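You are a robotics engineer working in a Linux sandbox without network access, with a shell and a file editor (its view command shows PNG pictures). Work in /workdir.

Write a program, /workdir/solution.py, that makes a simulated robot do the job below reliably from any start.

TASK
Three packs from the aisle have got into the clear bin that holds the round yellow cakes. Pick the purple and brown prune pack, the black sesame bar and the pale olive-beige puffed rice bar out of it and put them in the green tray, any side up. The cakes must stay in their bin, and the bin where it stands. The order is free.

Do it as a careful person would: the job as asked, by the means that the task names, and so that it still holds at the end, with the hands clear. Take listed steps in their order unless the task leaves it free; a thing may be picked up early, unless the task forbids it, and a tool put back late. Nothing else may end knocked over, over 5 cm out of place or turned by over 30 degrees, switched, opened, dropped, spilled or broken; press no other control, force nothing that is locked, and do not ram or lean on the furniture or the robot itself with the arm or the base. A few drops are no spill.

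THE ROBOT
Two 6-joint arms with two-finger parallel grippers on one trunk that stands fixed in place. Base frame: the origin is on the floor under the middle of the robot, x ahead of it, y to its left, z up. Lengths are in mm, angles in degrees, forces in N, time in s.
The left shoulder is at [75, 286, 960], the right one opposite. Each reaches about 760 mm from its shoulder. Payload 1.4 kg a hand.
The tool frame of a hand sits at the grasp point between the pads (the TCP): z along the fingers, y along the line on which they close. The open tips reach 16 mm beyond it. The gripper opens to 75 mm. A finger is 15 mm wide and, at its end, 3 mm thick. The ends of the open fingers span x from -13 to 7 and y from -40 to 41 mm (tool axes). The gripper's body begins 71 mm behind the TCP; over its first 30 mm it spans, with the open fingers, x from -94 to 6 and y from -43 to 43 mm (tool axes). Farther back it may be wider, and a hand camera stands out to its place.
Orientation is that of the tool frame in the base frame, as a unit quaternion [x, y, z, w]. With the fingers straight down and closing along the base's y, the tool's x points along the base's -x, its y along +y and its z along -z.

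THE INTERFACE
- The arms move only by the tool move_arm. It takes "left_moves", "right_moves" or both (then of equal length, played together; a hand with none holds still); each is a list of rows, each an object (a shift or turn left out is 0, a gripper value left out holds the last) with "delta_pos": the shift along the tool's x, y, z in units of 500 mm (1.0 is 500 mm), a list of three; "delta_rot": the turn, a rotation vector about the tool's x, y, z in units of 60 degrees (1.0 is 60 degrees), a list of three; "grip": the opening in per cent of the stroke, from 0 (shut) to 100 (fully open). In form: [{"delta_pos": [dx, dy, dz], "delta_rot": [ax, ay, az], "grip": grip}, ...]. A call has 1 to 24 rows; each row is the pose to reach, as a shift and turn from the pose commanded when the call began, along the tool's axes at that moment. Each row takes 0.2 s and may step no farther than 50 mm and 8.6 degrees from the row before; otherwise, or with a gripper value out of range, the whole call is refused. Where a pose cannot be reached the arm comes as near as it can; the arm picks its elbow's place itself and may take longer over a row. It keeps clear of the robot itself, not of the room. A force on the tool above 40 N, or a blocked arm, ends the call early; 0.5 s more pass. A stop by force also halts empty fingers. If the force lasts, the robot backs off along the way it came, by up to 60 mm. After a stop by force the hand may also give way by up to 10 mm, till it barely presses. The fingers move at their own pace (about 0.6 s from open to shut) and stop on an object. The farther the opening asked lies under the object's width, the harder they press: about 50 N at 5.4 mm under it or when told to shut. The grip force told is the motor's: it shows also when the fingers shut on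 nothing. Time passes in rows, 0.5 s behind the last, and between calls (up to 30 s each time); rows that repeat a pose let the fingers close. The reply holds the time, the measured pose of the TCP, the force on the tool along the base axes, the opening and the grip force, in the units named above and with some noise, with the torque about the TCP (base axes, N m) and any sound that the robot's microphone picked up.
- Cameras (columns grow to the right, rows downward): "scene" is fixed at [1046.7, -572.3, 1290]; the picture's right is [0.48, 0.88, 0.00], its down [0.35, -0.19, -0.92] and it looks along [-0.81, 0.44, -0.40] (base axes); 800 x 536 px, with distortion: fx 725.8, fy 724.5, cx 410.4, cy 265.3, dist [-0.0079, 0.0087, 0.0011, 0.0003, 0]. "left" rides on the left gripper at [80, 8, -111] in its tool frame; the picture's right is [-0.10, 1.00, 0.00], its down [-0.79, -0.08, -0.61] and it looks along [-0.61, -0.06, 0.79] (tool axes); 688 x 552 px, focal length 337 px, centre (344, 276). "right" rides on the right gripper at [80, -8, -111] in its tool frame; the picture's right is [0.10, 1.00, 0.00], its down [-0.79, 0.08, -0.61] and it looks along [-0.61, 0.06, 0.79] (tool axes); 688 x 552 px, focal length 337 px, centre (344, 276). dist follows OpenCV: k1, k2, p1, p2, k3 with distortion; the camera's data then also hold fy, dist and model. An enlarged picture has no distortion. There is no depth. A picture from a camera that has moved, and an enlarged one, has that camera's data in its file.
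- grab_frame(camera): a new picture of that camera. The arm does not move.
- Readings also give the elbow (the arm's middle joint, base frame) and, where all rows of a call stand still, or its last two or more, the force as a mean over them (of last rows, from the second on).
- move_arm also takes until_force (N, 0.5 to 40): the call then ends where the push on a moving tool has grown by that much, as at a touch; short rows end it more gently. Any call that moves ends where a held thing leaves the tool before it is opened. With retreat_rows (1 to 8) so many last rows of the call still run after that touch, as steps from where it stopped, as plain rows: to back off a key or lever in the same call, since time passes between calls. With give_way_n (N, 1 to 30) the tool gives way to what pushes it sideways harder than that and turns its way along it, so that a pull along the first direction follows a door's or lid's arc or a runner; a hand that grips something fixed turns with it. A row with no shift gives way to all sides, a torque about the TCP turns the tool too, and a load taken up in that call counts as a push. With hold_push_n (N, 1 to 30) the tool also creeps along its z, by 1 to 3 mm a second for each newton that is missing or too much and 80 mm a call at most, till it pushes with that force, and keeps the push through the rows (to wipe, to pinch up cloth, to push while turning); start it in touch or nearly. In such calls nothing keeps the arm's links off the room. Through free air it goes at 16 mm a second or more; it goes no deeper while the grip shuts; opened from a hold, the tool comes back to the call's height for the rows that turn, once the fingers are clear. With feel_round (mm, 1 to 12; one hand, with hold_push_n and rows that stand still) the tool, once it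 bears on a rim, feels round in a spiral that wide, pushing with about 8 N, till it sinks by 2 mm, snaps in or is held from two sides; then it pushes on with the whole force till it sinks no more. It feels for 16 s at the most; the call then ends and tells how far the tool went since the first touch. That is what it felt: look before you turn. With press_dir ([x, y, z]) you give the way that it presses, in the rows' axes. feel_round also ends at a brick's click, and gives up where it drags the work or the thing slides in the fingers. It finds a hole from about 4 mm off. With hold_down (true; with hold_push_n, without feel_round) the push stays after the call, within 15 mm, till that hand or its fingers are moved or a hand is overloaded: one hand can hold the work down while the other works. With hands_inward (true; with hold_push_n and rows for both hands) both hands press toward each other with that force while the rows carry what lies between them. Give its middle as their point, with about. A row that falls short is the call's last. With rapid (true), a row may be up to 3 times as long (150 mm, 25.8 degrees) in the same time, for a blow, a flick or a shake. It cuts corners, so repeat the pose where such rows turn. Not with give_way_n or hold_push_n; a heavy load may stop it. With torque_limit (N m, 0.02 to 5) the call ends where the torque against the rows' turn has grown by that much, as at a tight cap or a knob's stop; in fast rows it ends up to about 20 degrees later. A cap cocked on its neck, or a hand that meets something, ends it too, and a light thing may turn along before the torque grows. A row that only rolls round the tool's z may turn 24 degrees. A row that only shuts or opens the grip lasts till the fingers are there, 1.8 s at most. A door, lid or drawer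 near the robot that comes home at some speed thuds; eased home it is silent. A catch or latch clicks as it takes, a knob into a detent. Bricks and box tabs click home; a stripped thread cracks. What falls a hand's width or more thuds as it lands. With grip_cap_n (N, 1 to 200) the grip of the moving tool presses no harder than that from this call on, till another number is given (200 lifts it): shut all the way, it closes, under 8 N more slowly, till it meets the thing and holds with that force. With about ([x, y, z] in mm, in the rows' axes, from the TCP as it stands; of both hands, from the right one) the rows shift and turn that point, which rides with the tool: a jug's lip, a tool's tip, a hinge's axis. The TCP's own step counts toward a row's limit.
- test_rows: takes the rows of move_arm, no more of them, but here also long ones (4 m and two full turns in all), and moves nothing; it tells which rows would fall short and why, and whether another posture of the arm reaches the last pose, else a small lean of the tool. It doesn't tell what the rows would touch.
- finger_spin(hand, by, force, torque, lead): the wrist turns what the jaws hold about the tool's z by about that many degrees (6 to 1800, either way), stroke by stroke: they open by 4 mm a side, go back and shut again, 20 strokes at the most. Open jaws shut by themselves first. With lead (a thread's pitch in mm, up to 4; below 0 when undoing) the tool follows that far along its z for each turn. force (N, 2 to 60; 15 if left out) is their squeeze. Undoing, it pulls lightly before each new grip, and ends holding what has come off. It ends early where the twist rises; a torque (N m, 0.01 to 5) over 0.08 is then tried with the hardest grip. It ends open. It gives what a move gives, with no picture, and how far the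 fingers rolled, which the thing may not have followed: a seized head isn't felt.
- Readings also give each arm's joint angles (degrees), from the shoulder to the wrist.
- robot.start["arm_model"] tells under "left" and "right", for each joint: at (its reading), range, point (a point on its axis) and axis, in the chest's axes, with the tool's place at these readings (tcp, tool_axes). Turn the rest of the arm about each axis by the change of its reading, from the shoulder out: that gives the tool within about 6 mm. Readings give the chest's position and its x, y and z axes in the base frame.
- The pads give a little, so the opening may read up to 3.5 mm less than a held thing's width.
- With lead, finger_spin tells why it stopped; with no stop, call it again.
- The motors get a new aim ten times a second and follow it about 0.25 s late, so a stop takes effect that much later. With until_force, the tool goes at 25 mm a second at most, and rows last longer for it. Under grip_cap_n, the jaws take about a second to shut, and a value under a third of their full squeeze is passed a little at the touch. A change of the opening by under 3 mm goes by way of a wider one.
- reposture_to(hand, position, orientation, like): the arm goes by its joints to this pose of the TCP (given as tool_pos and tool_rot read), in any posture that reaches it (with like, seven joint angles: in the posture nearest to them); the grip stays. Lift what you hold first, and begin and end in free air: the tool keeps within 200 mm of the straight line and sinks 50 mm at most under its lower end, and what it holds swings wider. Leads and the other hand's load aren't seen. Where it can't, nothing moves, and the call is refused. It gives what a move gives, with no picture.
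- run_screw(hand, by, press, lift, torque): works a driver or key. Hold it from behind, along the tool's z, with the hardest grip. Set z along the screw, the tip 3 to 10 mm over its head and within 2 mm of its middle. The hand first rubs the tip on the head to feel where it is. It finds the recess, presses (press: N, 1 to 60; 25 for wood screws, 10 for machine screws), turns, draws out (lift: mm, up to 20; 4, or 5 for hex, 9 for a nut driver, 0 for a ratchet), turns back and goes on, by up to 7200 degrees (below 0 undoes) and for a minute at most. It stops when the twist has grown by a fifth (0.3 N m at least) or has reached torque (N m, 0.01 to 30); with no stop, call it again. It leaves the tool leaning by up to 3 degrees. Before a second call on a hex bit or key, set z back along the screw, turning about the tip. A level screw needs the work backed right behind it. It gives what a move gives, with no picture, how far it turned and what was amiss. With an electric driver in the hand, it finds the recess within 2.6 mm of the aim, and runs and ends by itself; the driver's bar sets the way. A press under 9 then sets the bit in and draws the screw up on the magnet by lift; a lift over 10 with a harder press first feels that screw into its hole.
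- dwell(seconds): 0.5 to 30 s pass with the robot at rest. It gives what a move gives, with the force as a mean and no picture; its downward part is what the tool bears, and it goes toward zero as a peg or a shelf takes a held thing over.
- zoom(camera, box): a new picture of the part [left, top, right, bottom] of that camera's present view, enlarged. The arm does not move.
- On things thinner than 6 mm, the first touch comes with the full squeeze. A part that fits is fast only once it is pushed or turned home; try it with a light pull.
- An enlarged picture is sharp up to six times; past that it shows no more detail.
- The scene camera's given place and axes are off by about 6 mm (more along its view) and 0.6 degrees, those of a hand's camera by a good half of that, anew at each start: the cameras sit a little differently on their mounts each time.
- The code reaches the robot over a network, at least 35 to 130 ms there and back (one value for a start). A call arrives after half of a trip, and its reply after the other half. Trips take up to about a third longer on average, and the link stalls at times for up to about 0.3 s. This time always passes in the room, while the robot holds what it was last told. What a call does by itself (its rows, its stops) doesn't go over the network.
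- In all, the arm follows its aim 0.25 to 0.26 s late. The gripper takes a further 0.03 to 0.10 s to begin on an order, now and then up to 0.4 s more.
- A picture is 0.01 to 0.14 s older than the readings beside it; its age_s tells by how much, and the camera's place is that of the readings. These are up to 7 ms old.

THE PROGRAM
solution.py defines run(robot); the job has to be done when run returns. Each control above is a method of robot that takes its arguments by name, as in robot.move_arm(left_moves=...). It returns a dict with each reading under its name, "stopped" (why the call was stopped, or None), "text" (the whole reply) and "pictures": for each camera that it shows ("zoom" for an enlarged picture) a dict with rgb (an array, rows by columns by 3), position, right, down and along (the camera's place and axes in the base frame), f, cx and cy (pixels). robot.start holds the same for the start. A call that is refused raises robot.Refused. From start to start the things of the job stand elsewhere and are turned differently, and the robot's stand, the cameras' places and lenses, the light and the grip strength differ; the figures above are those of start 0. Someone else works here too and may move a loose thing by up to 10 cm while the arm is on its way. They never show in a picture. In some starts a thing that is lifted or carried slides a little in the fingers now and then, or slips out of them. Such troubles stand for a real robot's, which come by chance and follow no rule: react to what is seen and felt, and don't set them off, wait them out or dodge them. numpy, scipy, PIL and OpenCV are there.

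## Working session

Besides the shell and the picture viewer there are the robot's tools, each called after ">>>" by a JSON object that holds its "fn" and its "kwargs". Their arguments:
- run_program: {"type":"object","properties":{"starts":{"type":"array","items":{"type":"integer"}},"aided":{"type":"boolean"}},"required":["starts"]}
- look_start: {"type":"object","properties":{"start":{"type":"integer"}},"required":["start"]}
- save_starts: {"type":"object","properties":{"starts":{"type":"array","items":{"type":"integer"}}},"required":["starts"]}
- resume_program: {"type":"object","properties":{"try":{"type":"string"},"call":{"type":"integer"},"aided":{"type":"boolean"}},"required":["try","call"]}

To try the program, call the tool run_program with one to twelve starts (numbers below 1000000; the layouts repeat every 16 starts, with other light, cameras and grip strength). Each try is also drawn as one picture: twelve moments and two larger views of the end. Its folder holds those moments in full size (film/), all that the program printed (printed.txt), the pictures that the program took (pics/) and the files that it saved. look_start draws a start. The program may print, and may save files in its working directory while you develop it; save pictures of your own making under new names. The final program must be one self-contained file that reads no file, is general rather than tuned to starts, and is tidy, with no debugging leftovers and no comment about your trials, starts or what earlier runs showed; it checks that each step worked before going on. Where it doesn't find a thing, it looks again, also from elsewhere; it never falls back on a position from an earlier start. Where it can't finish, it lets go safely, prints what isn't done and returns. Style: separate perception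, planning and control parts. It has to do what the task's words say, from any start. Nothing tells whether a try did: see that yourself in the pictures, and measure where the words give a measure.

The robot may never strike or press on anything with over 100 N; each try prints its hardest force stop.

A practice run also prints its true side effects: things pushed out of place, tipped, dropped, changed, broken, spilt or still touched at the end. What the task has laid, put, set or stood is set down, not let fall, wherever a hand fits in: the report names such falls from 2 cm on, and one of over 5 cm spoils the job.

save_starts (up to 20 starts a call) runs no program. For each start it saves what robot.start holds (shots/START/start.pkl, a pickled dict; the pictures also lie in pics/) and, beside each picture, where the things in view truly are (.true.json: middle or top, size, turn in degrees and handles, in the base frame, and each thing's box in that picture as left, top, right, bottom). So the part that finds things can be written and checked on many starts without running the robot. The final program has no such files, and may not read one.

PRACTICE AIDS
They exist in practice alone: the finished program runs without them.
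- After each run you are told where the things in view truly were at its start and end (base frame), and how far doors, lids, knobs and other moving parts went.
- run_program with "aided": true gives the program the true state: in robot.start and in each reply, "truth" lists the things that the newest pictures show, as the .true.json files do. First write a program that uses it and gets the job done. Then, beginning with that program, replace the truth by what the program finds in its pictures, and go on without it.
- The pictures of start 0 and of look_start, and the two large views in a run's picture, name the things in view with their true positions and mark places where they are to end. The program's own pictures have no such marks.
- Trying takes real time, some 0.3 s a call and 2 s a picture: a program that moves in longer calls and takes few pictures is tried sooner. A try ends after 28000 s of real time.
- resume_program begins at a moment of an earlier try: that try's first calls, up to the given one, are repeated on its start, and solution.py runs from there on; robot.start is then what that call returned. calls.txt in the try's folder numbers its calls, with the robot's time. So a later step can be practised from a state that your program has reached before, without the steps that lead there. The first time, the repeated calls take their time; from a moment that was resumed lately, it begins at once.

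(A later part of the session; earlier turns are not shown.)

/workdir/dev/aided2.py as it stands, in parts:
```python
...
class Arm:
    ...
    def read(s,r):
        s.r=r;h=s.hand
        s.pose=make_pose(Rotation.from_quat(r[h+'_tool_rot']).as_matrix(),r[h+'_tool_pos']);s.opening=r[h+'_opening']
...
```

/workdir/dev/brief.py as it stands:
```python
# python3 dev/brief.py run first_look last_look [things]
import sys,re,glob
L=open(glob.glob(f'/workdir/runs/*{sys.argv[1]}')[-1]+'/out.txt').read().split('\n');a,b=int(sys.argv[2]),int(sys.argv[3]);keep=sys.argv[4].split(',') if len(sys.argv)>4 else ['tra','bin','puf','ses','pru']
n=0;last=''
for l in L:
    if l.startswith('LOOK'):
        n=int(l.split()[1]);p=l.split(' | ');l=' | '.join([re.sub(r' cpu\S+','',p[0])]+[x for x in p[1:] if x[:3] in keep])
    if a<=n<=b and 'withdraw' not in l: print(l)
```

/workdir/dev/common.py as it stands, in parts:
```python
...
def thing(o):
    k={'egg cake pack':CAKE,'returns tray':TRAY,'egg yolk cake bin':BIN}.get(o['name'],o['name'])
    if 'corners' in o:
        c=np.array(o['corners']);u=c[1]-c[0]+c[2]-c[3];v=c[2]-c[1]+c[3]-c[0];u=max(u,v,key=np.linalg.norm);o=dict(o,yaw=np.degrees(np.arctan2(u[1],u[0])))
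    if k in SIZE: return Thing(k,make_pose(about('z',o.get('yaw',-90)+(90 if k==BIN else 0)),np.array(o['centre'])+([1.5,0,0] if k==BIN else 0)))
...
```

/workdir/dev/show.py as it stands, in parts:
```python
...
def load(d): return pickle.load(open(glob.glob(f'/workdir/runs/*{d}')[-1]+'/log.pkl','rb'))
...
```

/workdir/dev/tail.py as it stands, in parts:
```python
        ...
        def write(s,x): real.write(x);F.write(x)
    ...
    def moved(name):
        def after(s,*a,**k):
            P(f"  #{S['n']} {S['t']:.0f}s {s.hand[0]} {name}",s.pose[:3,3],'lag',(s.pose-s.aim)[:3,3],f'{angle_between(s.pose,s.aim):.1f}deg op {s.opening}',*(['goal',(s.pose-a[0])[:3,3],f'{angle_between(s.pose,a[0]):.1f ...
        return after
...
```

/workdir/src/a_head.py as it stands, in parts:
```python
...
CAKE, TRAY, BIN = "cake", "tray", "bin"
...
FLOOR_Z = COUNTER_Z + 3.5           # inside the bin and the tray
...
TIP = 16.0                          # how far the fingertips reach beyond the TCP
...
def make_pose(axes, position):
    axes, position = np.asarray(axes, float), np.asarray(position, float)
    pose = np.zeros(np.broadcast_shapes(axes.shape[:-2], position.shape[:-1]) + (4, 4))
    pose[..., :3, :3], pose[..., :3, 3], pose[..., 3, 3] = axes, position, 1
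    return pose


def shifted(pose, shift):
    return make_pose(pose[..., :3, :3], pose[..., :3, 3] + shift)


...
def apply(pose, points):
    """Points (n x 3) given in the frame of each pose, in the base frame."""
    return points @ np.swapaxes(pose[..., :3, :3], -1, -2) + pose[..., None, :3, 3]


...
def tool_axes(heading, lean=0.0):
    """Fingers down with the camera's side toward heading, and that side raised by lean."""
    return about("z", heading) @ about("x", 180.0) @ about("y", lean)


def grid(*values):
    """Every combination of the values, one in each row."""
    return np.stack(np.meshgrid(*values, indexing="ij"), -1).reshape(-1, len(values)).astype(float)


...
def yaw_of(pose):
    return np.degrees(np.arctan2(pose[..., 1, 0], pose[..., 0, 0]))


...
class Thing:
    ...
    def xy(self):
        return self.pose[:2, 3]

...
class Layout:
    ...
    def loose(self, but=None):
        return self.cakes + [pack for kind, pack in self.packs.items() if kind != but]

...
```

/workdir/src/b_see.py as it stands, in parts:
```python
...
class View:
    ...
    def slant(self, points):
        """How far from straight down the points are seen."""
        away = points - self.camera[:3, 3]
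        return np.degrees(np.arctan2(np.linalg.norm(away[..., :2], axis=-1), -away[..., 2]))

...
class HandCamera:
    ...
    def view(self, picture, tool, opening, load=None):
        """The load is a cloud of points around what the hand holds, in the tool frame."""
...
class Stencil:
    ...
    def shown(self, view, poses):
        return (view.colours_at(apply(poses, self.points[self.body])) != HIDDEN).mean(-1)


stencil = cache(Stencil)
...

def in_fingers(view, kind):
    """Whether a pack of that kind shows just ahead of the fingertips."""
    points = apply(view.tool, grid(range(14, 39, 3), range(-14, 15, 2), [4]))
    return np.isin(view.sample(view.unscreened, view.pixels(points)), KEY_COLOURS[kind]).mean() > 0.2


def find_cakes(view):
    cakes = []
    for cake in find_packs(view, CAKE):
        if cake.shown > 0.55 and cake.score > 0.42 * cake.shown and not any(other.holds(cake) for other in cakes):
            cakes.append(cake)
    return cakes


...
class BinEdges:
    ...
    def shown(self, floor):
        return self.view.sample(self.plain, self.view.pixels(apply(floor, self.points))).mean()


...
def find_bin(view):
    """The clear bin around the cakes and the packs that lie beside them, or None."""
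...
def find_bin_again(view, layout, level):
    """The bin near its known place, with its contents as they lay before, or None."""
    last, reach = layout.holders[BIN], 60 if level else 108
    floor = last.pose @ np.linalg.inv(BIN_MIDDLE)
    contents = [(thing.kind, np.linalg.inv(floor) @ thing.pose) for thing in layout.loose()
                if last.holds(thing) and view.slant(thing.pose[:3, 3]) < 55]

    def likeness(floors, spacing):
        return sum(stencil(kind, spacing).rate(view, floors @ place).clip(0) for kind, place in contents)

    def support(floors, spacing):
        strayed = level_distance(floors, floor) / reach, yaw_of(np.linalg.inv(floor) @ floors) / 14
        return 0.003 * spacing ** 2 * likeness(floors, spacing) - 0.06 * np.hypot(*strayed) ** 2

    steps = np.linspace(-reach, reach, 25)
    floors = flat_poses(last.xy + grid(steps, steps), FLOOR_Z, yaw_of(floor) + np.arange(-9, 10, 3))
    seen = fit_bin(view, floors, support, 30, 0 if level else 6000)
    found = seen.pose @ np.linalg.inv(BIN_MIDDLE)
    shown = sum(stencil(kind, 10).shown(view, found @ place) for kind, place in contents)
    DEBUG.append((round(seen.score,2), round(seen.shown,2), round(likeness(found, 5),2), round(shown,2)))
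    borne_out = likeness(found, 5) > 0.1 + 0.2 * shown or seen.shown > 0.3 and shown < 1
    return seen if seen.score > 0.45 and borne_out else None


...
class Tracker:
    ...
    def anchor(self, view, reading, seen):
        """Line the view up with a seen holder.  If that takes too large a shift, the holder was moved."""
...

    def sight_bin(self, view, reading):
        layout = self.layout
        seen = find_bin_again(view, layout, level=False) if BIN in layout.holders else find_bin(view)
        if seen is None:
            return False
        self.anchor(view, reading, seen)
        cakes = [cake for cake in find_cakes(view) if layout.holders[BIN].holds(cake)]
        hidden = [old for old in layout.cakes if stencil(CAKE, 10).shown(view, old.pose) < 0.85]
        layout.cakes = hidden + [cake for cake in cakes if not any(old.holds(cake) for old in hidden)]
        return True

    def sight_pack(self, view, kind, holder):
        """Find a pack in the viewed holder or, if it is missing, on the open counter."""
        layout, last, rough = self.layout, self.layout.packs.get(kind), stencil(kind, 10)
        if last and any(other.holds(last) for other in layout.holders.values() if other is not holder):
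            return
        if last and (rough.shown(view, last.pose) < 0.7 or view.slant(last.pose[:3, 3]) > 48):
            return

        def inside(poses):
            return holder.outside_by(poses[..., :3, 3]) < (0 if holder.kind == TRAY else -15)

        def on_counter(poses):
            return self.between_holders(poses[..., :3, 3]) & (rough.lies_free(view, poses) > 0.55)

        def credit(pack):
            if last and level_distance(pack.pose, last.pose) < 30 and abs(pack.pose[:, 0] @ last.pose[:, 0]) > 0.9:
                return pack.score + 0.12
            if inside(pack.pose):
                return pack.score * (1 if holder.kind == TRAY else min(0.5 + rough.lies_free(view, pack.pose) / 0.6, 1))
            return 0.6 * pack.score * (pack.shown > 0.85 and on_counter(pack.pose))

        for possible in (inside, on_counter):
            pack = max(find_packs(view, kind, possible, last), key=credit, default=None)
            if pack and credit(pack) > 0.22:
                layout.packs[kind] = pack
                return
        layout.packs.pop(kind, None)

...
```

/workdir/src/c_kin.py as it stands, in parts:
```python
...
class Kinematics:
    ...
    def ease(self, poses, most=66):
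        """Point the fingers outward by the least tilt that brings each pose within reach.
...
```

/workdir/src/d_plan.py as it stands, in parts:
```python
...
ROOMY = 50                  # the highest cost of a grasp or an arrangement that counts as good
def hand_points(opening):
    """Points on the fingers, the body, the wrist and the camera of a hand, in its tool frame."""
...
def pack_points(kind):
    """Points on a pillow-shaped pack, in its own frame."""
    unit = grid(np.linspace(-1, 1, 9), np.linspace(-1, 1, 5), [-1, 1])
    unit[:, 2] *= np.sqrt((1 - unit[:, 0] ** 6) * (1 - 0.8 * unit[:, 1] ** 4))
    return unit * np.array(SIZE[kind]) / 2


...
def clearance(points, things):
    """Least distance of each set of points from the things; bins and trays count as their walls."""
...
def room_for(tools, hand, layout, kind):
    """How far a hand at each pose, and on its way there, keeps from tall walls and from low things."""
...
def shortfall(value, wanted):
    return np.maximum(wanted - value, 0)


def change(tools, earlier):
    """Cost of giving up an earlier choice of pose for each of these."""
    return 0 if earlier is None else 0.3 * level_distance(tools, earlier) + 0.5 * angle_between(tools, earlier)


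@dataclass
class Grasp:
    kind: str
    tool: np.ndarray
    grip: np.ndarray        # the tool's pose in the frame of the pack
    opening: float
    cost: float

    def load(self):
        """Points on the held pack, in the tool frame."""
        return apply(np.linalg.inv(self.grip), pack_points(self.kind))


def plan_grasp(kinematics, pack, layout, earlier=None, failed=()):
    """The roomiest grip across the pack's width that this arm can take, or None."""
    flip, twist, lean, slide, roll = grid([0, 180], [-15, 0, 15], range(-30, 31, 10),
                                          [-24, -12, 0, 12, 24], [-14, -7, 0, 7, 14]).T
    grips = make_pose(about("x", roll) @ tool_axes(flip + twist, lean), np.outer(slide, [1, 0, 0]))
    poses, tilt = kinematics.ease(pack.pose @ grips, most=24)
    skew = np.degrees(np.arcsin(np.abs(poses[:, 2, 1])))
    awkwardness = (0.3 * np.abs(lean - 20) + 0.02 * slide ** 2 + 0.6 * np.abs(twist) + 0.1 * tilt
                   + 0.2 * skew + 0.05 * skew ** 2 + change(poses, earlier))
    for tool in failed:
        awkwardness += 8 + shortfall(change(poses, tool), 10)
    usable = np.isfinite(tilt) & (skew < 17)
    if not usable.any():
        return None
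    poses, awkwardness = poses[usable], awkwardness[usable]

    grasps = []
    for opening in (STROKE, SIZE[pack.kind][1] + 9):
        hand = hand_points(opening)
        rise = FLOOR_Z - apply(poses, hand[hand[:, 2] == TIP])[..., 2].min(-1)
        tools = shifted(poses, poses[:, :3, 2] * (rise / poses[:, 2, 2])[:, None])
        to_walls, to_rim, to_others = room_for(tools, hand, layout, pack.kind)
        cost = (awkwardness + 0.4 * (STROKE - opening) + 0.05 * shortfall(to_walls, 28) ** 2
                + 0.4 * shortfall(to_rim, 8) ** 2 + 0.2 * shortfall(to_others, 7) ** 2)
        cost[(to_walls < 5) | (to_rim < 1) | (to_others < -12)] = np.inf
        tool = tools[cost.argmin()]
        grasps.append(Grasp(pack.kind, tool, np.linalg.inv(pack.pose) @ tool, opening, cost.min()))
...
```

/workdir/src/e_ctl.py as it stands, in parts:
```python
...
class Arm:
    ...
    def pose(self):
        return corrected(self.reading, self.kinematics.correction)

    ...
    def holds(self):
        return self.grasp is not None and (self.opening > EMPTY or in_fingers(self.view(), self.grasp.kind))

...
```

>>> {"fn": "run_program", "kwargs": {"starts": [23,29,26,27,28,19,30,31], "aided": true}}

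```text
start 23: the program ran to its end; ended at 351 s after 197 calls; force stops 0; side effects: none; picture: runs/012_start23/film.png
truly, at the start (base frame, mm): prune pack middle [565.0, -210.0, 815.0], turned -90.0 degrees; returns tray middle [499.0, 125.0, 815.0], turned 126.0 degrees; sesame bar middle [569.0, -106.0, 814.0], turned -90.0 degrees; puffed rice bar middle [465.0, -115.0, 818.0], turned -90.0 degrees; egg cake pack middle [460.0, -220.0, 819.0], turned 0.0 degrees; egg yolk cake bin middle [549.0, -160.0, 862.0], turned -90.0 degrees
truly, at the end (base frame, mm): prune pack middle [507.0, 169.0, 816.0]; returns tray middle [495.0, 131.0, 815.0], turned 126.0 degrees; sesame bar middle [448.0, 140.0, 815.0]; puffed rice bar middle [502.0, 64.0, 816.0]; egg cake pack middle [460.0, -220.0, 819.0], turned 0.0 degrees; egg yolk cake bin middle [549.0, -160.0, 862.0], turned -90.0 degrees; matcha wafer pack middle [685.0, 381.0, 830.0], turned -89.0 degrees; matcha wafer pack middle [706.0, 374.0, 869.0], turned -96.0 degrees; bayberry sachet middle [690.0, -462.0, 849.0], turned 173.0 degrees; bayberry sachet middle [716.0, -351.0, 880.0], turned 61.0 degrees
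t=351 calls=197 looks=37

start 29: the program ran to its end; ended at 375 s after 215 calls; force stops 0; side effects: none; picture: runs/012_start29/film.png
truly, at the start (base frame, mm): prune pack middle [515.0, -210.0, 815.0], turned -90.0 degrees; returns tray middle [449.0, 204.0, 815.0], turned 7.0 degrees; sesame bar middle [519.0, -106.0, 814.0], turned -90.0 degrees; puffed rice bar middle [415.0, -115.0, 818.0], turned -90.0 degrees; egg yolk cake bin middle [499.0, -160.0, 862.0], turned -90.0 degrees; egg cake pack middle [410.0, -220.0, 819.0], turned 0.0 degrees; ginger biscuit pack middle [639.0, 34.0, 834.0], turned -91.0 degrees; ginger biscuit pack middle [656.0, 139.0, 878.0], turned -88.0 degrees; ginger biscuit pack middle [641.0, 140.0, 833.0], turned -91.0 degrees; bayberry sachet middle [640.0, -462.0, 849.0], turned 173.0 degrees; egg cake pack middle [610.0, -130.0, 819.0], turned -90.0 degrees
truly, at the end (base frame, mm): prune pack middle [417.0, 249.0, 816.0]; returns tray middle [450.0, 203.0, 815.0], turned 7.0 degrees; sesame bar middle [424.0, 160.0, 814.0]; puffed rice bar middle [514.0, 178.0, 817.0]; egg cake pack middle [410.0, -220.0, 819.0], turned 0.0 degrees; egg yolk cake bin middle [499.0, -160.0, 862.0], turned -90.0 degrees; matcha wafer pack middle [635.0, 381.0, 830.0], turned -89.0 degrees; matcha wafer pack middle [656.0, 374.0, 869.0], turned -96.0 degrees; bayberry sachet middle [640.0, -462.0, 849.0], turned 173.0 degrees; bayberry sachet middle [666.0, -351.0, 880.0], turned 61.0 degrees; matcha wafer pack middle [640.0, 275.0, 831.0], turned -89.0 degrees; bayberry sachet middle [663.0, -366.0, 846.0], turned -149.0 degrees; bayberry sachet middle [689.0, -334.0, 897.0], turned -92.0 degrees; matcha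 wafer pack middle [671.0, 381.0, 831.0], turned -89.0 degrees; bayberry sachet middle [669.0, -348.0, 813.0], turned 68.0 degrees; matcha wafer pack middle [674.0, 274.0, 831.0], turned -89.0 degrees
truly, parts that move: top left bench drawer slides from 0 (shut) to 400 (open) mm: 0 at the start, 0 to 0 on the way, 0 at the end
t=375 calls=215 looks=46

start 26: the program ran to its end; ended at 380 s after 204 calls; force stops 0; side effects: none; picture: runs/012_start26/film.png
truly, at the start (base frame, mm): prune pack middle [565.0, -160.0, 815.0], turned -90.0 degrees; returns tray middle [470.0, 124.0, 815.0], turned 93.0 degrees; sesame bar middle [569.0, -56.0, 814.0], turned -90.0 degrees; puffed rice bar middle [465.0, -65.0, 818.0], turned -90.0 degrees; egg cake pack middle [460.0, -170.0, 819.0], turned 0.0 degrees; egg yolk cake bin middle [549.0, -110.0, 862.0], turned -90.0 degrees; egg cake pack middle [660.0, -80.0, 819.0], turned -90.0 degrees
truly, at the end (base frame, mm): prune pack middle [506.0, 153.0, 815.0]; returns tray middle [470.0, 118.0, 815.0], turned 92.0 degrees; sesame bar middle [429.0, 81.0, 814.0]; puffed rice bar middle [502.0, 61.0, 816.0]; egg cake pack middle [460.0, -170.0, 819.0], turned 0.0 degrees; egg yolk cake bin middle [549.0, -110.0, 862.0], turned -90.0 degrees; bayberry sachet middle [690.0, -412.0, 849.0], turned 173.0 degrees; matcha wafer pack middle [685.0, 431.0, 830.0], turned -89.0 degrees; matcha wafer pack middle [690.0, 325.0, 831.0], turned -89.0 degrees; matcha wafer pack middle [706.0, 424.0, 869.0], turned -96.0 degrees; bayberry sachet middle [716.0, -301.0, 880.0], turned 61.0 degrees
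truly, parts that move: top left bench drawer slides from 0 (shut) to 400 (open) mm: 0 at the start, 0 to 0 on the way, 0 at the end
t=380 calls=204 looks=37

start 27: the program ran to its end; ended at 412 s after 240 calls; force stops 0; side effects: none; picture: runs/012_start27/film.png
truly, at the start (base frame, mm): prune pack middle [515.0, -160.0, 815.0], turned -90.0 degrees; returns tray middle [435.0, 196.0, 815.0], turned 119.0 degrees; sesame bar middle [519.0, -56.0, 814.0], turned -90.0 degrees; puffed rice bar middle [415.0, -65.0, 818.0], turned -90.0 degrees; egg cake pack middle [410.0, -170.0, 819.0], turned 0.0 degrees; egg yolk cake bin middle [499.0, -110.0, 862.0], turned -90.0 degrees; egg cake pack middle [610.0, -80.0, 819.0], turned -90.0 degrees; bayberry sachet middle [666.0, -301.0, 880.0], turned 61.0 degrees; ginger biscuit pack middle [639.0, 84.0, 834.0], turned -91.0 degrees; bayberry sachet middle [689.0, -284.0, 897.0], turned -92.0 degrees; bayberry sachet middle [663.0, -316.0, 846.0], turned -149.0 degrees; ginger biscuit pack middle [656.0, 189.0, 878.0], turned -88.0 degrees; ginger biscuit pack middle [641.0, 190.0, 833.0], turned -91.0 degrees
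truly, at the end (base frame, mm): prune pack middle [376.0, 217.0, 816.0]; returns tray middle [430.0, 205.0, 815.0], turned 118.0 degrees; sesame bar middle [455.0, 252.0, 816.0]; puffed rice bar middle [452.0, 153.0, 815.0]; egg cake pack middle [410.0, -170.0, 819.0], turned 0.0 degrees; egg yolk cake bin middle [498.0, -110.0, 862.0], turned -90.0 degrees; bayberry sachet middle [640.0, -412.0, 849.0], turned 173.0 degrees; matcha wafer pack middle [635.0, 431.0, 830.0], turned -89.0 degrees; matcha wafer pack middle [656.0, 424.0, 869.0], turned -96.0 degrees; matcha wafer pack middle [640.0, 325.0, 831.0], turned -89.0 degrees; bayberry sachet middle [666.0, -301.0, 880.0], turned 61.0 degrees; bayberry sachet middle [653.0, -417.0, 825.0], turned -91.0 degrees; bayberry sachet middle [663.0, -316.0, 846.0], turned -149.0 degrees; bayberry sachet middle [689.0, -284.0, 897.0], turned -92.0 degrees; matcha wafer pack middle [671.0, 431.0, 831.0], turned -89.0 degrees; matcha wafer pack middle [674.0, 324.0, 831.0], turned -89.0 degrees
truly, parts that move: top left bench drawer slides from 0 (shut) to 400 (open) mm: 0 at the start, 0 to 0 on the way, 0 at the end
t=412 calls=240 looks=47

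start 28: the program ran to its end; ended at 585 s after 302 calls; force stops 0; side effects: none; picture: runs/012_start28/film.png
truly, at the start (base frame, mm): prune pack middle [565.0, -210.0, 815.0], turned -90.0 degrees; returns tray middle [482.0, 157.0, 815.0], turned -55.0 degrees; sesame bar middle [569.0, -106.0, 814.0], turned -90.0 degrees; puffed rice bar middle [465.0, -115.0, 818.0], turned -90.0 degrees; egg cake pack middle [460.0, -220.0, 819.0], turned 0.0 degrees; egg yolk cake bin middle [549.0, -160.0, 862.0], turned -90.0 degrees; egg cake pack middle [660.0, -130.0, 819.0], turned -90.0 degrees
truly, at the end (base frame, mm): prune pack middle [444.0, 104.0, 813.0]; returns tray middle [468.0, 163.0, 815.0], turned -58.0 degrees; sesame bar middle [418.0, 201.0, 814.0]; puffed rice bar middle [508.0, 152.0, 818.0]; egg cake pack middle [460.0, -220.0, 819.0], turned 0.0 degrees; egg yolk cake bin middle [549.0, -160.0, 862.0], turned -90.0 degrees; matcha wafer pack middle [685.0, 381.0, 830.0], turned -89.0 degrees; matcha wafer pack middle [706.0, 374.0, 869.0], turned -96.0 degrees; matcha wafer pack middle [690.0, 275.0, 831.0], turned -89.0 degrees; bayberry sachet middle [690.0, -462.0, 849.0], turned 173.0 degrees; bayberry sachet middle [716.0, -351.0, 880.0], turned 61.0 degrees
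truly, parts that move: top left bench drawer slides from 0 (shut) to 400 (open) mm: 0 at the start, 0 to 0 on the way, 0 at the end
Setback: the right hand has no room at the puffed rice bar
Setback: the right hand has no room at the puffed rice bar
Setback: the right hand has no room at the puffed rice bar
Setback: the right hand has no room at the puffed rice bar
t=585 calls=302 looks=64

start 19: the program ran to its end; ended at 276 s after 155 calls; force stops 0; side effects: none; picture: runs/012_start19/film.png
truly, at the start (base frame, mm): prune pack middle [515.0, -160.0, 815.0], turned -90.0 degrees; returns tray middle [424.0, 196.0, 815.0], turned -70.0 degrees; sesame bar middle [519.0, -56.0, 814.0], turned -90.0 degrees; puffed rice bar middle [415.0, -65.0, 818.0], turned -90.0 degrees; egg yolk cake bin middle [499.0, -110.0, 862.0], turned -90.0 degrees; egg cake pack middle [410.0, -170.0, 819.0], turned 0.0 degrees; ginger biscuit pack middle [639.0, 84.0, 834.0], turned -91.0 degrees; bayberry sachet middle [640.0, -412.0, 849.0], turned 173.0 degrees; ginger biscuit pack middle [656.0, 189.0, 878.0], turned -88.0 degrees; ginger biscuit pack middle [641.0, 190.0, 833.0], turned -91.0 degrees; egg cake pack middle [610.0, -80.0, 819.0], turned -90.0 degrees; bayberry sachet middle [653.0, -417.0, 825.0], turned -91.0 degrees
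truly, at the end (base frame, mm): prune pack middle [470.0, 170.0, 815.0]; returns tray middle [419.0, 194.0, 815.0], turned -71.0 degrees; sesame bar middle [396.0, 153.0, 815.0]; puffed rice bar middle [374.0, 233.0, 816.0]; egg cake pack middle [410.0, -170.0, 819.0], turned 0.0 degrees; egg yolk cake bin middle [499.0, -110.0, 862.0], turned -90.0 degrees; bayberry sachet middle [640.0, -412.0, 849.0], turned 173.0 degrees; matcha wafer pack middle [635.0, 431.0, 830.0], turned -89.0 degrees; matcha wafer pack middle [656.0, 424.0, 869.0], turned -96.0 degrees; matcha wafer pack middle [640.0, 325.0, 831.0], turned -89.0 degrees; bayberry sachet middle [666.0, -301.0, 880.0], turned 61.0 degrees; bayberry sachet middle [653.0, -417.0, 825.0], turned -91.0 degrees; bayberry sachet middle [663.0, -316.0, 846.0], turned -149.0 degrees; bayberry sachet middle [689.0, -284.0, 897.0], turned -92.0 degrees; matcha wafer pack middle [671.0, 431.0, 831.0], turned -89.0 degrees; matcha wafer pack middle [674.0, 324.0, 831.0], turned -89.0 degrees
truly, parts that move: top middle bench drawer slides from 0 (shut) to 400 (open) mm: 0 at the start, 0 to 0 on the way, 0 at the end; top left bench drawer slides from 0 (shut) to 400 (open) mm: 0 at the start, 0 to 0 on the way, 0 at the end
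t=276 calls=155 looks=28

start 30: the program ran to its end; ended at 374 s after 200 calls; force stops 0; side effects: none; picture: runs/012_start30/film.png
truly, at the start (base frame, mm): prune pack middle [515.0, -210.0, 815.0], turned -90.0 degrees; returns tray middle [447.0, 142.0, 815.0], turned -36.0 degrees; sesame bar middle [519.0, -106.0, 814.0], turned -90.0 degrees; puffed rice bar middle [415.0, -115.0, 818.0], turned -90.0 degrees; egg cake pack middle [410.0, -220.0, 819.0], turned 0.0 degrees; egg yolk cake bin middle [499.0, -160.0, 862.0], turned -90.0 degrees; ginger biscuit pack middle [639.0, 34.0, 834.0], turned -91.0 degrees; ginger biscuit pack middle [656.0, 139.0, 878.0], turned -88.0 degrees; bayberry sachet middle [640.0, -462.0, 849.0], turned 173.0 degrees; ginger biscuit pack middle [641.0, 140.0, 833.0], turned -91.0 degrees
truly, at the end (base frame, mm): prune pack middle [505.0, 154.0, 815.0]; returns tray middle [449.0, 144.0, 815.0], turned -36.0 degrees; sesame bar middle [463.0, 97.0, 815.0]; puffed rice bar middle [381.0, 148.0, 816.0]; egg cake pack middle [410.0, -220.0, 819.0], turned 0.0 degrees; egg yolk cake bin middle [499.0, -160.0, 862.0], turned -90.0 degrees; matcha wafer pack middle [635.0, 381.0, 830.0], turned -89.0 degrees; matcha wafer pack middle [656.0, 374.0, 869.0], turned -96.0 degrees; bayberry sachet middle [640.0, -462.0, 849.0], turned 173.0 degrees; bayberry sachet middle [666.0, -351.0, 880.0], turned 61.0 degrees; bayberry sachet middle [663.0, -366.0, 846.0], turned -149.0 degrees; matcha wafer pack middle [640.0, 275.0, 831.0], turned -89.0 degrees; bayberry sachet middle [689.0, -334.0, 897.0], turned -92.0 degrees; bayberry sachet middle [653.0, -467.0, 825.0], turned -91.0 degrees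; matcha wafer pack middle [671.0, 381.0, 831.0], turned -89.0 degrees; bayberry sachet middle [669.0, -348.0, 813.0], turned 68.0 degrees
truly, parts that move: top left bench drawer slides from 0 (shut) to 400 (open) mm: 0 at the start, 0 to 0 on the way, 0 at the end
t=374 calls=200 looks=39

start 31: the program ran to its end; ended at 305 s after 164 calls; force stops 0; side effects: none; picture: runs/012_start31/film.png
truly, at the start (base frame, mm): prune pack middle [515.0, -160.0, 815.0], turned -90.0 degrees; returns tray middle [448.0, 141.0, 815.0], turned 162.0 degrees; sesame bar middle [519.0, -56.0, 814.0], turned -90.0 degrees; puffed rice bar middle [415.0, -65.0, 818.0], turned -90.0 degrees; egg cake pack middle [410.0, -170.0, 819.0], turned 0.0 degrees; egg yolk cake bin middle [499.0, -110.0, 862.0], turned -90.0 degrees; bayberry sachet middle [640.0, -412.0, 849.0], turned 173.0 degrees; ginger biscuit pack middle [639.0, 84.0, 834.0], turned -91.0 degrees; ginger biscuit pack middle [656.0, 189.0, 878.0], turned -88.0 degrees; bayberry sachet middle [653.0, -417.0, 825.0], turned -91.0 degrees; ginger biscuit pack middle [641.0, 190.0, 833.0], turned -91.0 degrees
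truly, at the end (base frame, mm): prune pack middle [501.0, 163.0, 816.0]; returns tray middle [449.0, 141.0, 815.0], turned 162.0 degrees; sesame bar middle [470.0, 102.0, 814.0]; puffed rice bar middle [394.0, 141.0, 816.0]; egg cake pack middle [398.0, -180.0, 819.0], turned 4.0 degrees; egg yolk cake bin middle [482.0, -115.0, 862.0], turned -86.0 degrees; bayberry sachet middle [640.0, -412.0, 849.0], turned 173.0 degrees; matcha wafer pack middle [635.0, 431.0, 830.0], turned -89.0 degrees; matcha wafer pack middle [656.0, 424.0, 869.0], turned -96.0 degrees; matcha wafer pack middle [640.0, 325.0, 831.0], turned -89.0 degrees; bayberry sachet middle [666.0, -301.0, 880.0], turned 61.0 degrees; bayberry sachet middle [653.0, -417.0, 825.0], turned -91.0 degrees; bayberry sachet middle [663.0, -316.0, 846.0], turned -149.0 degrees; bayberry sachet middle [689.0, -284.0, 897.0], turned -92.0 degrees; matcha wafer pack middle [671.0, 431.0, 831.0], turned -89.0 degrees; matcha wafer pack middle [674.0, 324.0, 831.0], turned -89.0 degrees
truly, parts that move: top middle bench drawer slides from 0 (shut) to 400 (open) mm: 0 at the start, 0 to 0 on the way, 0 at the end
t=305 calls=164 looks=32
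```

```bash
cd /workdir && cat > dev/moved.py <<'P'
# python3 dev/moved.py run,run : true movements between looks
__name__='x';exec(open('dev/show.py').read())
np.set_printoptions(formatter={'float':lambda x:f'{x:.0f}'})
for d in sys.argv[1].split(','):
    LOG,_=load(d);last={};out=[];held=None
    for i,e in enumerate(LOG):
        now=e['grasp'] and e['grasp'][0]
        if now: last.pop(now,None)
        if now!=held and now: out.append(f"<{i}{e['cam'][0]}:{now[:3]}>")
        held=now
        for t in filter(None,map(thing,e.get('truth') or [])):
            k=t.kind+('' if t.kind!=CAKE else str(int(t.xy[0]>540)))
            if k==now:continue
            if k in last and np.linalg.norm(t.xy-last[k].xy)>(1.5 if k==BIN else 4 if k==TRAY else 9): out.append(f"{i}:{k[:3]}{t.xy-last[k].xy}{(yaw_of(t.pose)-yaw_of(last[k].pose)+90)%180-90:.0f}")
            last[k]=t
    print(d,' '.join(out))
P
python3 dev/moved.py $(ls runs | grep -E "^01[012]" | grep -v 010_start2 | tr '\n' ',' | sed 's/,$//'); grep -hE "MOVE|Setback" runs/012_start28/out.txt runs/012_start31/out.txt
```

```text
010_start1 <7r:puf> <15r:ses> <23r:pru>
010_start12 <6r:puf> <15l:puf> <25r:ses> <33l:ses> 36:tra[-8 -4]0 39:pru[16 48]1 <44r:pru>
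010_start6 <14r:ses> 19:tra[-5 -11]2 <26l:ses> <36l:puf> <45r:pru>
011_start2 <5r:puf> <12l:puf> <20r:ses> 23:tra[-4 -1]1 <27r:pru>
011_start22 <5r:ses> 8:tra[-1 -5]1 12:puf[30 4]0 <14r:puf> 19:tra[-1 -6]1 <23r:pru> 27:ses[-2 -11]-9 27:puf[-1 -13]4
012_start19 <6l:puf> <13r:ses> 16:tra[-5 -2]-1 20:pru[10 52]1 <22r:pru>
012_start23 <6r:puf> <15l:puf> 18:tra[-4 5]0 <23r:ses> <31r:pru> 34:puf[-17 -6]3
012_start26 <5r:puf> <16l:puf> <24r:ses> <31r:pru> 34:tra[0 -6]-1
012_start27 <6l:puf> <15l:puf> 22:tra[-5 6]0 <26r:ses> <34l:ses> 34:tra[5 5]-1 37:tra[-5 -7]1 <41r:pru>
012_start28 4:puf[-30 -2]1 <9r:ses> <18l:ses> 21:tra[-10 11]0 <27r:pru> <40l:pru> 43:tra[-10 -8]-2 <58r:puf> 61:tra[5 2]0
012_start29 <6r:puf> <21l:puf> <30r:ses> 36:pru[19 67]1 <39r:pru>
012_start30 <5r:puf> <16l:puf> <23r:ses> <32r:pru> 36:puf[-10 -9]-6
012_start31 <5r:ses> 11:puf[-35 -4]0 13:pru[-9 -4]3 13:puf[-15 -11]3 13:bin[-13 -5]3 13:cak[-9 -10]3 13:cak[-15 1]3 <18l:puf> 18:bin[-2 0]1 <26r:pru> 29:puf[-6 -19]0
MOVE right puffed rice bar grasp 19 op 75.0 spot 7 [515 160] 0
Setback: the right hand has no room at the puffed rice bar
MOVE right sesame bar grasp 7 op 75.0 spot 10 [507 181] 1
MOVE left sesame bar grasp 3 op 75.0 spot 6 [429 192] 2
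MOVE right puffed rice bar grasp 63 op 67 spot 12 [523 149] 1
Setback: the right hand has no room at the puffed rice bar
MOVE right prune pack grasp 14 op 75.0 spot 2 [477 105] 0
MOVE left prune pack grasp 2 op 75.0 spot 10 [442 133] 1
MOVE right puffed rice bar grasp 69 op 67 spot 16 [506 176] 0
Setback: the right hand has no room at the puffed rice bar
MOVE right puffed rice bar grasp 76 op 67 spot 33 [502 182] 0
Setback: the right hand has no room at the puffed rice bar
MOVE right puffed rice bar grasp 96 op 67 spot 33 [502 182] 0
MOVE right sesame bar grasp 4 op 75.0 spot 30 [469 86] 2
MOVE left puffed rice bar grasp 36 op 67 spot 7 [393 147] 1
MOVE right prune pack grasp 2 op 75.0 spot 45 [493 159] 0
```

```bash
cd /workdir && python3 dev/brief.py 012_start31 9 17 bin,puf | grep -vE "in_fingers True" | cut -c1-170; python3 dev/show.py 012_start31 9:18 3 520
```

```text
LOOK 9 #58 bin corr[-4 -6 2][-5 -4 1] | bin[505 -115]1 s0.72/0.3 E[5 -5]1 | puf[419 -69]92 s0.65/0.9 E[4 -4]2
     plan [418 -56 823] head 91 lean -11 roll 3 cost 36 drift 17
  #59 131s l cruise [415 -40 1003] lag [2 1 3] 0.6deg op 75.3
  #60 133s l steer [415 -44 913] lag [2 0 5] 0.6deg op 75.3
LOOK 10 #61 bin corr[-5 -13 -0][-4 -4 0] | bin[505 -115]1 s0.72/0.3 E[5 -5]1 | puf[418 -72]92 s0.65/1.0 E[3 -7]2
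     plan [417 -59 823] head 91 lean -11 roll 3 cost 38 drift 5
  #62 136s l steer [415 -53 872] lag [1 0 4] 0.8deg op 75.3
LOOK 11 #63 bin corr[20 -12 26][0 -9 1] | bin[505 -115]1 s0.72/0.3 E[5 -5]1 | puf[412 -82]98 s0.55/0.9 E[32 -13]8
     plan [411 -68 824] head 98 lean -12 roll -5 cost 50 drift 24
  #64 138s l steer [422 -62 882] lag [9 -0 12] 2.6deg op 75.2
LOOK 12 #65 bin corr[31 -8 21][1 -6 0] | bin[505 -115]1 s0.72/0.3 E[6 -5]1 | puf[429 -83]105 s0.45/1.0 E[49 -14]15
     plan [425 -72 822] head 104 lean -6 roll 2 cost 34 drift 13
  #66 141s l steer [428 -65 872] lag [9 4 5] 1.3deg op 75.2
LOOK 13 #67 bin corr[0 0 30][4 -8 -0] | bin[463 -110]3 s0.56/0.4 E[-24 5]-0 | puf[376 -82]106 s0.43/0.9 E[11 -2]13
     plan [376 -82 820] head 105 lean -5 roll -0 cost 42 drift 26
  #69 146s l cruise [376 -72 996] lag [2 3 -4] 0.8deg op 75.3
LOOK 14 #70 bin corr[-15 12 7][-3 -2 -5] | bin[463 -110]3 s0.56/0.4 E[-24 5]-0 | puf[354 -63]88 s0.55/0.8 E[-11 17]-5
     plan [356 -49 828] head 90 lean -12 roll -12 cost 70 drift 20
  #72 150s l cruise [371 -35 996] lag [-1 -1 -4] 0.7deg op 75.3
  #73 152s l steer [369 -35 916] lag [-1 1 3] 0.6deg op 75.3
LOOK 15 #74 bin corr[-17 10 9][-3 -2 -4] | bin[463 -110]3 s0.56/0.4 E[-24 5]-0 | puf[351 -71]90 s0.55/1.0 E[-14 9]-3
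     plan [353 -45 828] head 92 lean -11 roll -13 cost 63 drift 10
  #75 154s l steer [363 -38 878] lag [3 2 3] 0.9deg op 75.3
LOOK 16 #76 bin corr[-16 10 8][-3 -3 -3] | bin[463 -110]3 s0.56/0.4 E[-24 5]-0 | puf[351 -67]92 s0.57/1.0 E[-14 13]-1
     plan [353 -41 829] head 94 lean -10 roll -14 cost 61 drift 7
  #77 157s l steer [363 -39 879] lag [4 -2 4] 1.6deg op 75.2
LOOK 17 #78 bin corr[-16 10 7][-2 -3 -4] | bin[463 -110]3 s0.56/0.4 E[-23 5]-0 | puf[351 -69]91 s0.60/1.0 E[-13 11]-2
     plan [353 -42 828] head 93 lean -11 roll -13 cost 62 drift 4
  #79 159s l steer [360 -36 867] lag [3 0 2] 1.0deg op 66.7
  #80 160s l steer [362 -40 852] lag [10 3 11] 2.3deg op 66.9
  #85 164s l touch_down [361 -40 838] lag [9 2 5] 1.8deg op 66.9 goal [7 2 10] 1.3deg read z 830.8
  #89 170s l pinch [353 -42 837] lag [2 1 4] 0.6deg op 17.5
  #91 178s l cruise [426 178 996] lag [2 -3 -4] 0.4deg op 13.8
```

View /workdir/pics/m.jpg

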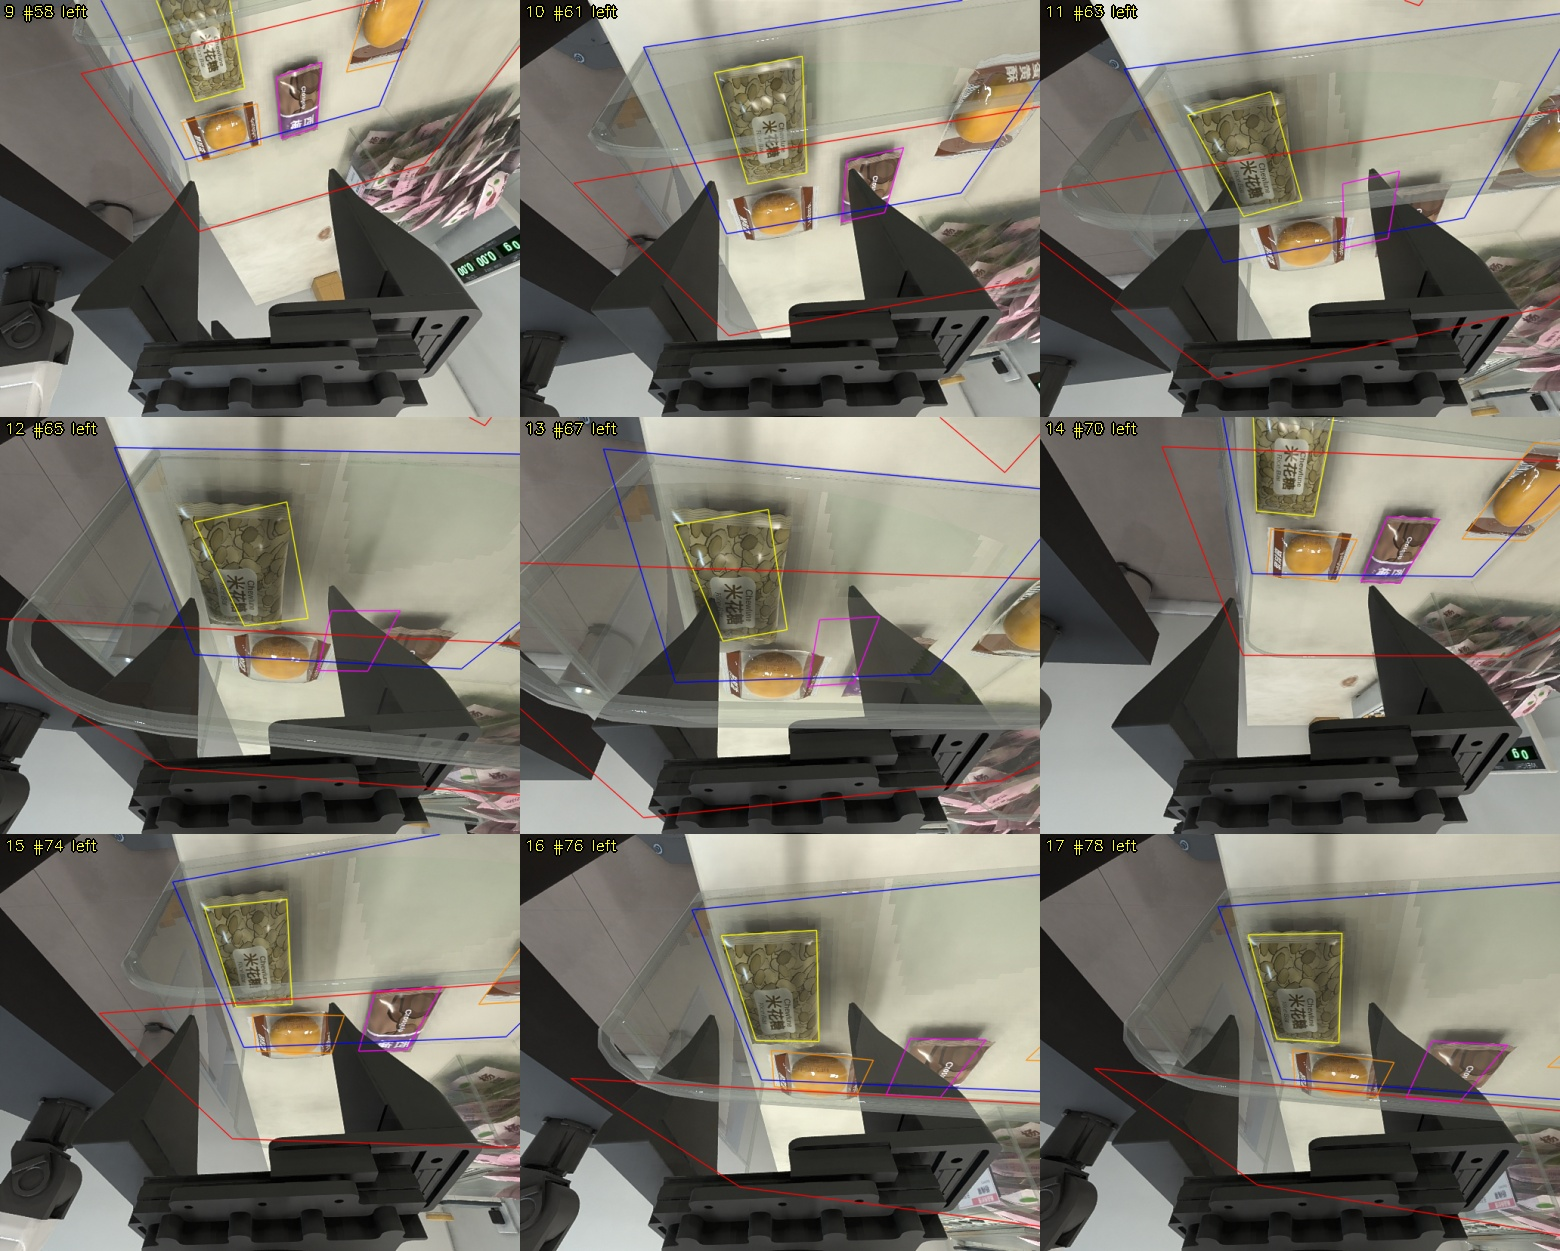

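```bash
cd /workdir && python3 - <<'P'
s=open('src/b_see.py').read()
a=s.index('    def sight_bin(');b=s.index('    def sight_pack(')
s=s[:a]+'''    def sight_bin(self, view, reading):
        seen = find_bin_again(view, self.layout, level=False) if BIN in self.layout.holders else find_bin(view)
        if seen:
            self.anchor(view, reading, seen)
        return seen is not None

    def sight_contents(self, view, kinds, holder):
        """Bring the things of those kinds up to date from a view that is lined up with the holder."""
        for kind in kinds:
            if kind != CAKE:
                self.sight_pack(view, kind, holder)
            elif holder.kind == BIN:
                hidden = [old for old in self.layout.cakes if not plainly_shown(view, old)]
                self.layout.cakes = hidden + [cake for cake in find_cakes(view)
                                              if holder.holds(cake) and not any(old.holds(cake) for old in hidden)]

'''+s[b:]
s=s.replace('''        if last and (rough.shown(view, last.pose) < 0.7 or view.slant(last.pose[:3, 3]) > 48):
            return
''','''        if last and not plainly_shown(view, last):
            return
''')
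s=s.replace('''def in_fingers(''','''def plainly_shown(view, thing):
    """Whether a pack or a cake could not be overlooked where it last lay."""
    return stencil(thing.kind, 10).shown(view, thing.pose) > 0.75 and view.slant(thing.pose[:3, 3]) < 48


def in_fingers(''')
s=s.replace("view.slant(thing.pose[:3, 3]) < 55]","view.slant(thing.pose[:3, 3]) < (55 if level else 66)]")
open('src/b_see.py','w').write(s)

s=open('src/d_plan.py').read()
s=s.replace('''@dataclass
class Spots:''','''@dataclass
class Nudge:
    """A cramped pack slid into the clear with the fingertips on top of it."""
    hand: str
    kind: str
    tool: np.ndarray
    shift: np.ndarray
    cost: float
    opening = 16.0


def plan_nudge(hand, kinematics, pack, layout, earlier=None):
    """The best way for this arm to slide a pack to where it can grip it well, or None."""
    def cost_after(shift):
        moved = replace(pack, pose=shifted(pack.pose, shift))
        on_way = apply(shifted(pack.pose, np.outer([0, 0.5, 1], shift)), pack_points(pack.kind))
        for things in (layout.holders.values(), layout.loose(but=pack.kind)):
            before, *after = clearance(on_way, things)
            if min(after) < min(before, 4) - 4:
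                return np.inf
        if any(holder.holds(moved) != holder.holds(pack) for holder in layout.holders.values()):
            return np.inf
        grasp = plan_grasp(kinematics, moved, layout)
        return grasp.cost + 0.2 * np.linalg.norm(shift) if grasp else np.inf

    shifts = grid([-20, 0, 20], [-45, -30, 30, 45], [0]) @ pack.pose[:3, :3].T
    costs = [cost_after(shift) for shift in shifts]
    shift = shifts[np.argmin(costs)]
    heading, lean = grid(range(0, 360, 15), [0, 10, 20]).T
    tools, tilt = kinematics.ease(make_pose(tool_axes(heading, lean), [*pack.xy, FLOOR_Z + TIP + 6]), most=24)
    points = hand_points(Nudge.opening)
    to_walls = np.min([room_for(shifted(tools, way), points, layout, pack.kind)[0] for way in (0, shift)], 0)
    cost = min(costs) + 0.3 * (20 - lean + tilt) + 0.1 * shortfall(to_walls, 28) ** 2 + change(tools, earlier)
    cost[to_walls < 8] = np.inf
    return Nudge(hand, pack.kind, tools[cost.argmin()], shift, cost.min()) if cost.min() < 2 * ROOMY else None


@dataclass
class Spots:''')
open('src/d_plan.py','w').write(s)
P
grep -n "def plan_move" -A 32 src/d_plan.py | head -5; python3 dev/brief.py 012_start28 2 6 bin,puf | cut -c1-170;  python3 dev/brief.py 012_start28 44 58 puf | grep -vE "steer|cruise" | cut -c1-170; for r in runs/012*; do grep -hE "MOVE|touch_down|plan" $r/out.txt | awk '/plan/{d=d" "$NF} /touch_down/{printf "%s;",d; d=""}'; echo; done
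```

```text
261:def plan_move(arms, layout, waiting, movable, failed):
262-    """What to do next: bring a waiting pack over, or shift a movable one in the tray to make room for it."""
263-    def options(kind):
264-        grasps = {hand: plan_grasp(arm, layout.packs[kind], layout, failed=failed[kind, hand])
265-                  for hand, arm in arms.items()}
LOOK 2 #13 bin corr[8 3 -1][-3 2 1] | bin[565 -158]1 s0.74/0.3 E[15 2]1 | puf[476 -115]92 s0.77/1.0 E[11 -0]2
     plan [477 -119 827] head 89 lean 20 roll -7 cost 19 drift 8
  #14 45s r cruise [487 -143 1002] lag [-0 1 2] 0.7deg op 75.0
  #15 47s r steer [487 -141 919] lag [2 -2 7] 1.1deg op 75.0
LOOK 3 #16 bin corr[15 2 0][-3 3 1] | bin[565 -158]1 s0.74/0.3 E[15 2]1 | puf[480 -114]90 s0.79/1.0 E[15 1]0
     plan [480 -116 822] head 90 lean 20 roll 0 cost 19 drift 16
  #17 50s r steer [478 -135 904] lag [1 0 -3] 0.7deg op 75.0
LOOK 4 #18 bin corr[14 -0 -1][-2 3 1] | bin[565 -158]1 s0.74/0.3 E[15 2]1 | puf[449 -116]92 s0.77/0.9 E[14 1]1
Setback: the right hand has no room at the puffed rice bar
LOOK 5 #21 bin corr[15 2 4][-2 4 1] | bin[565 -158]1 s0.74/0.3 E[15 2]1 | puf[448 -116]91 s0.81/1.0 E[13 1]0
MOVE right sesame bar grasp 7 op 75.0 spot 10 [507 181] 1
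  #22 63s r cruise [576 -125 1004] lag [1 -1 4] 0.7deg op 75.0
LOOK 6 #23 bin corr[9 3 -4][-3 2 0] | bin[565 -158]1 s0.74/0.3 E[15 2]1 | puf[447 -114]91 s0.80/1.0 E[12 3]-0
     plan [582 -98 827] head 92 lean 20 roll 7 cost 9 drift 2
  #24 67s r steer [574 -120 911] lag [1 -3 -0] 0.5deg op 75.0
LOOK 44 #218 bin corr[-7 28 -9][-4 -0 -0] | puf[439 -87]90 s0.70/1.0 E[4 30]-1
Setback: the right hand has no room at the puffed rice bar
LOOK 45 #220 bin corr[2 29 -5][-2 4 -0] | puf[440 -87]90 s0.81/1.0 E[5 30]-1
LOOK 46 #224 tray corr[-3 26 4][3 -0 0] | puf[441 -89]93 s0.81/1.0 E[6 28]2
LOOK 47 #228 bin corr[4 34 -3][-3 2 2] | puf[440 -90]93 s0.80/1.0 E[5 27]2
LOOK 48 #233 tray corr[-7 29 2][2 -1 -1] | puf[440 -90]93 s0.80/1.0 E[5 27]2
LOOK 49 #237 bin corr[11 18 2][-2 3 4] | puf[443 -89]91 s0.75/1.0 E[8 28]0
LOOK 50 #241 tray corr[-8 29 -1][2 -1 0] | puf[443 -89]91 s0.75/1.0 E[8 28]0
MOVE right puffed rice bar grasp 76 op 67 spot 33 [502 182] 0
LOOK 51 #246 bin corr[13 27 1][-3 4 4] | puf[442 -92]95 s0.68/0.8 E[7 25]4
     plan [446 -85 830] head 105 lean 23 roll -14 cost 86 drift 22
LOOK 52 #248 bin corr[8 30 -1][-4 3 4] | puf[442 -92]94 s0.79/1.0 E[7 25]3
     plan [446 -85 830] head 104 lean 23 roll -14 cost 83 drift 13
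LOOK 53 #251 bin corr[12 25 5][-2 4 4] | puf[441 -92]94 s0.82/1.0 E[6 25]3
Setback: the right hand has no room at the puffed rice bar
LOOK 54 #254 bin corr[18 26 2][-1 6 5] | puf[442 -92]94 s0.81/1.0 E[7 25]3
MOVE right puffed rice bar grasp 96 op 67 spot 33 [502 182] 0
LOOK 55 #256 bin corr[9 28 -2][-3 3 4] | puf[442 -90]93 s0.78/1.0 E[7 27]2
     plan [447 -83 830] head 102 lean 23 roll -14 cost 97 drift 12
LOOK 56 #259 bin corr[14 25 4][-2 4 4] | puf[442 -91]94 s0.83/1.0 E[7 26]3
     plan [446 -83 830] head 104 lean 23 roll -14 cost 98 drift 3
LOOK 57 #261 bin corr[14 20 15][-0 4 4] | puf[445 -95]95 s0.83/1.0 E[10 22]4
     plan [449 -87 830] head 104 lean 23 roll -14 cost 93 drift 3
  #266 516s r touch_down [449 -88 845] lag [3 -0 5] 0.9deg op 66.8 goal [0 -1 15] 0.2deg read z 830.9
  #269 521s r pinch [448 -87 844] lag [1 0 3] 0.4deg op 25.5
     in_fingers True 22.1
LOOK 58 #274 tray corr[9 18 -7][-3 1 3]
     plan [504 173 831] head -35 lean 24 roll -21 cost 13 drift 12
     in_fingers True 22.1
 17 7 5 3; 7 2 3; 13 8 1; 13 4 1; 23 20 11 16 5; 16 3 1;
 31 7 4 4; 13 3 1; 21 20 9 6 4; 13 6 2; 21 13 6 3; 11 1 2; 24 17 6 4; 8 2 1;
 11 1 3; 17 3 2; 25 25 25 23 13 8 5; 15 7 6 4; 11 5 4; 12 5 2; 18 7 5; 15 5 2;
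 13 7 12 3; 12 2 2; 23 23 22 9 3; 23 24 24 23 12 7 6; 14 2 2; 17 6 2; 25 20 4 4; 9 9 2; 19 9 4; 17 2 1;
 8 16 2 3 5; 9 4 1; 21 20 10 6 6; 10 4 1; 18 7 5 6; 21 7 5 1; 20 20 9 4; 16 7 3; 22 13 12 3 3; 12 2 0;
 26 9 5 1; 19 5 5 3; 28 26 27 27 28 14 13 9 7 7; 22 21 10 6 6; 15 5 2; 13 3 4; 17 4 20 12 4; 23 4 1 2;
 5 5 4; 11 5 4; 31 26 26 26 14 7 7; 10 5 2; 9 2 1; 25 16 5 6 2; 16 4 1; 24 3 3 2;
 6 5 1; 14 6 2; 17 5 24 13 26 20 10 7 4; 19 14 6 3; 18 2 1; 12 6 3;
```

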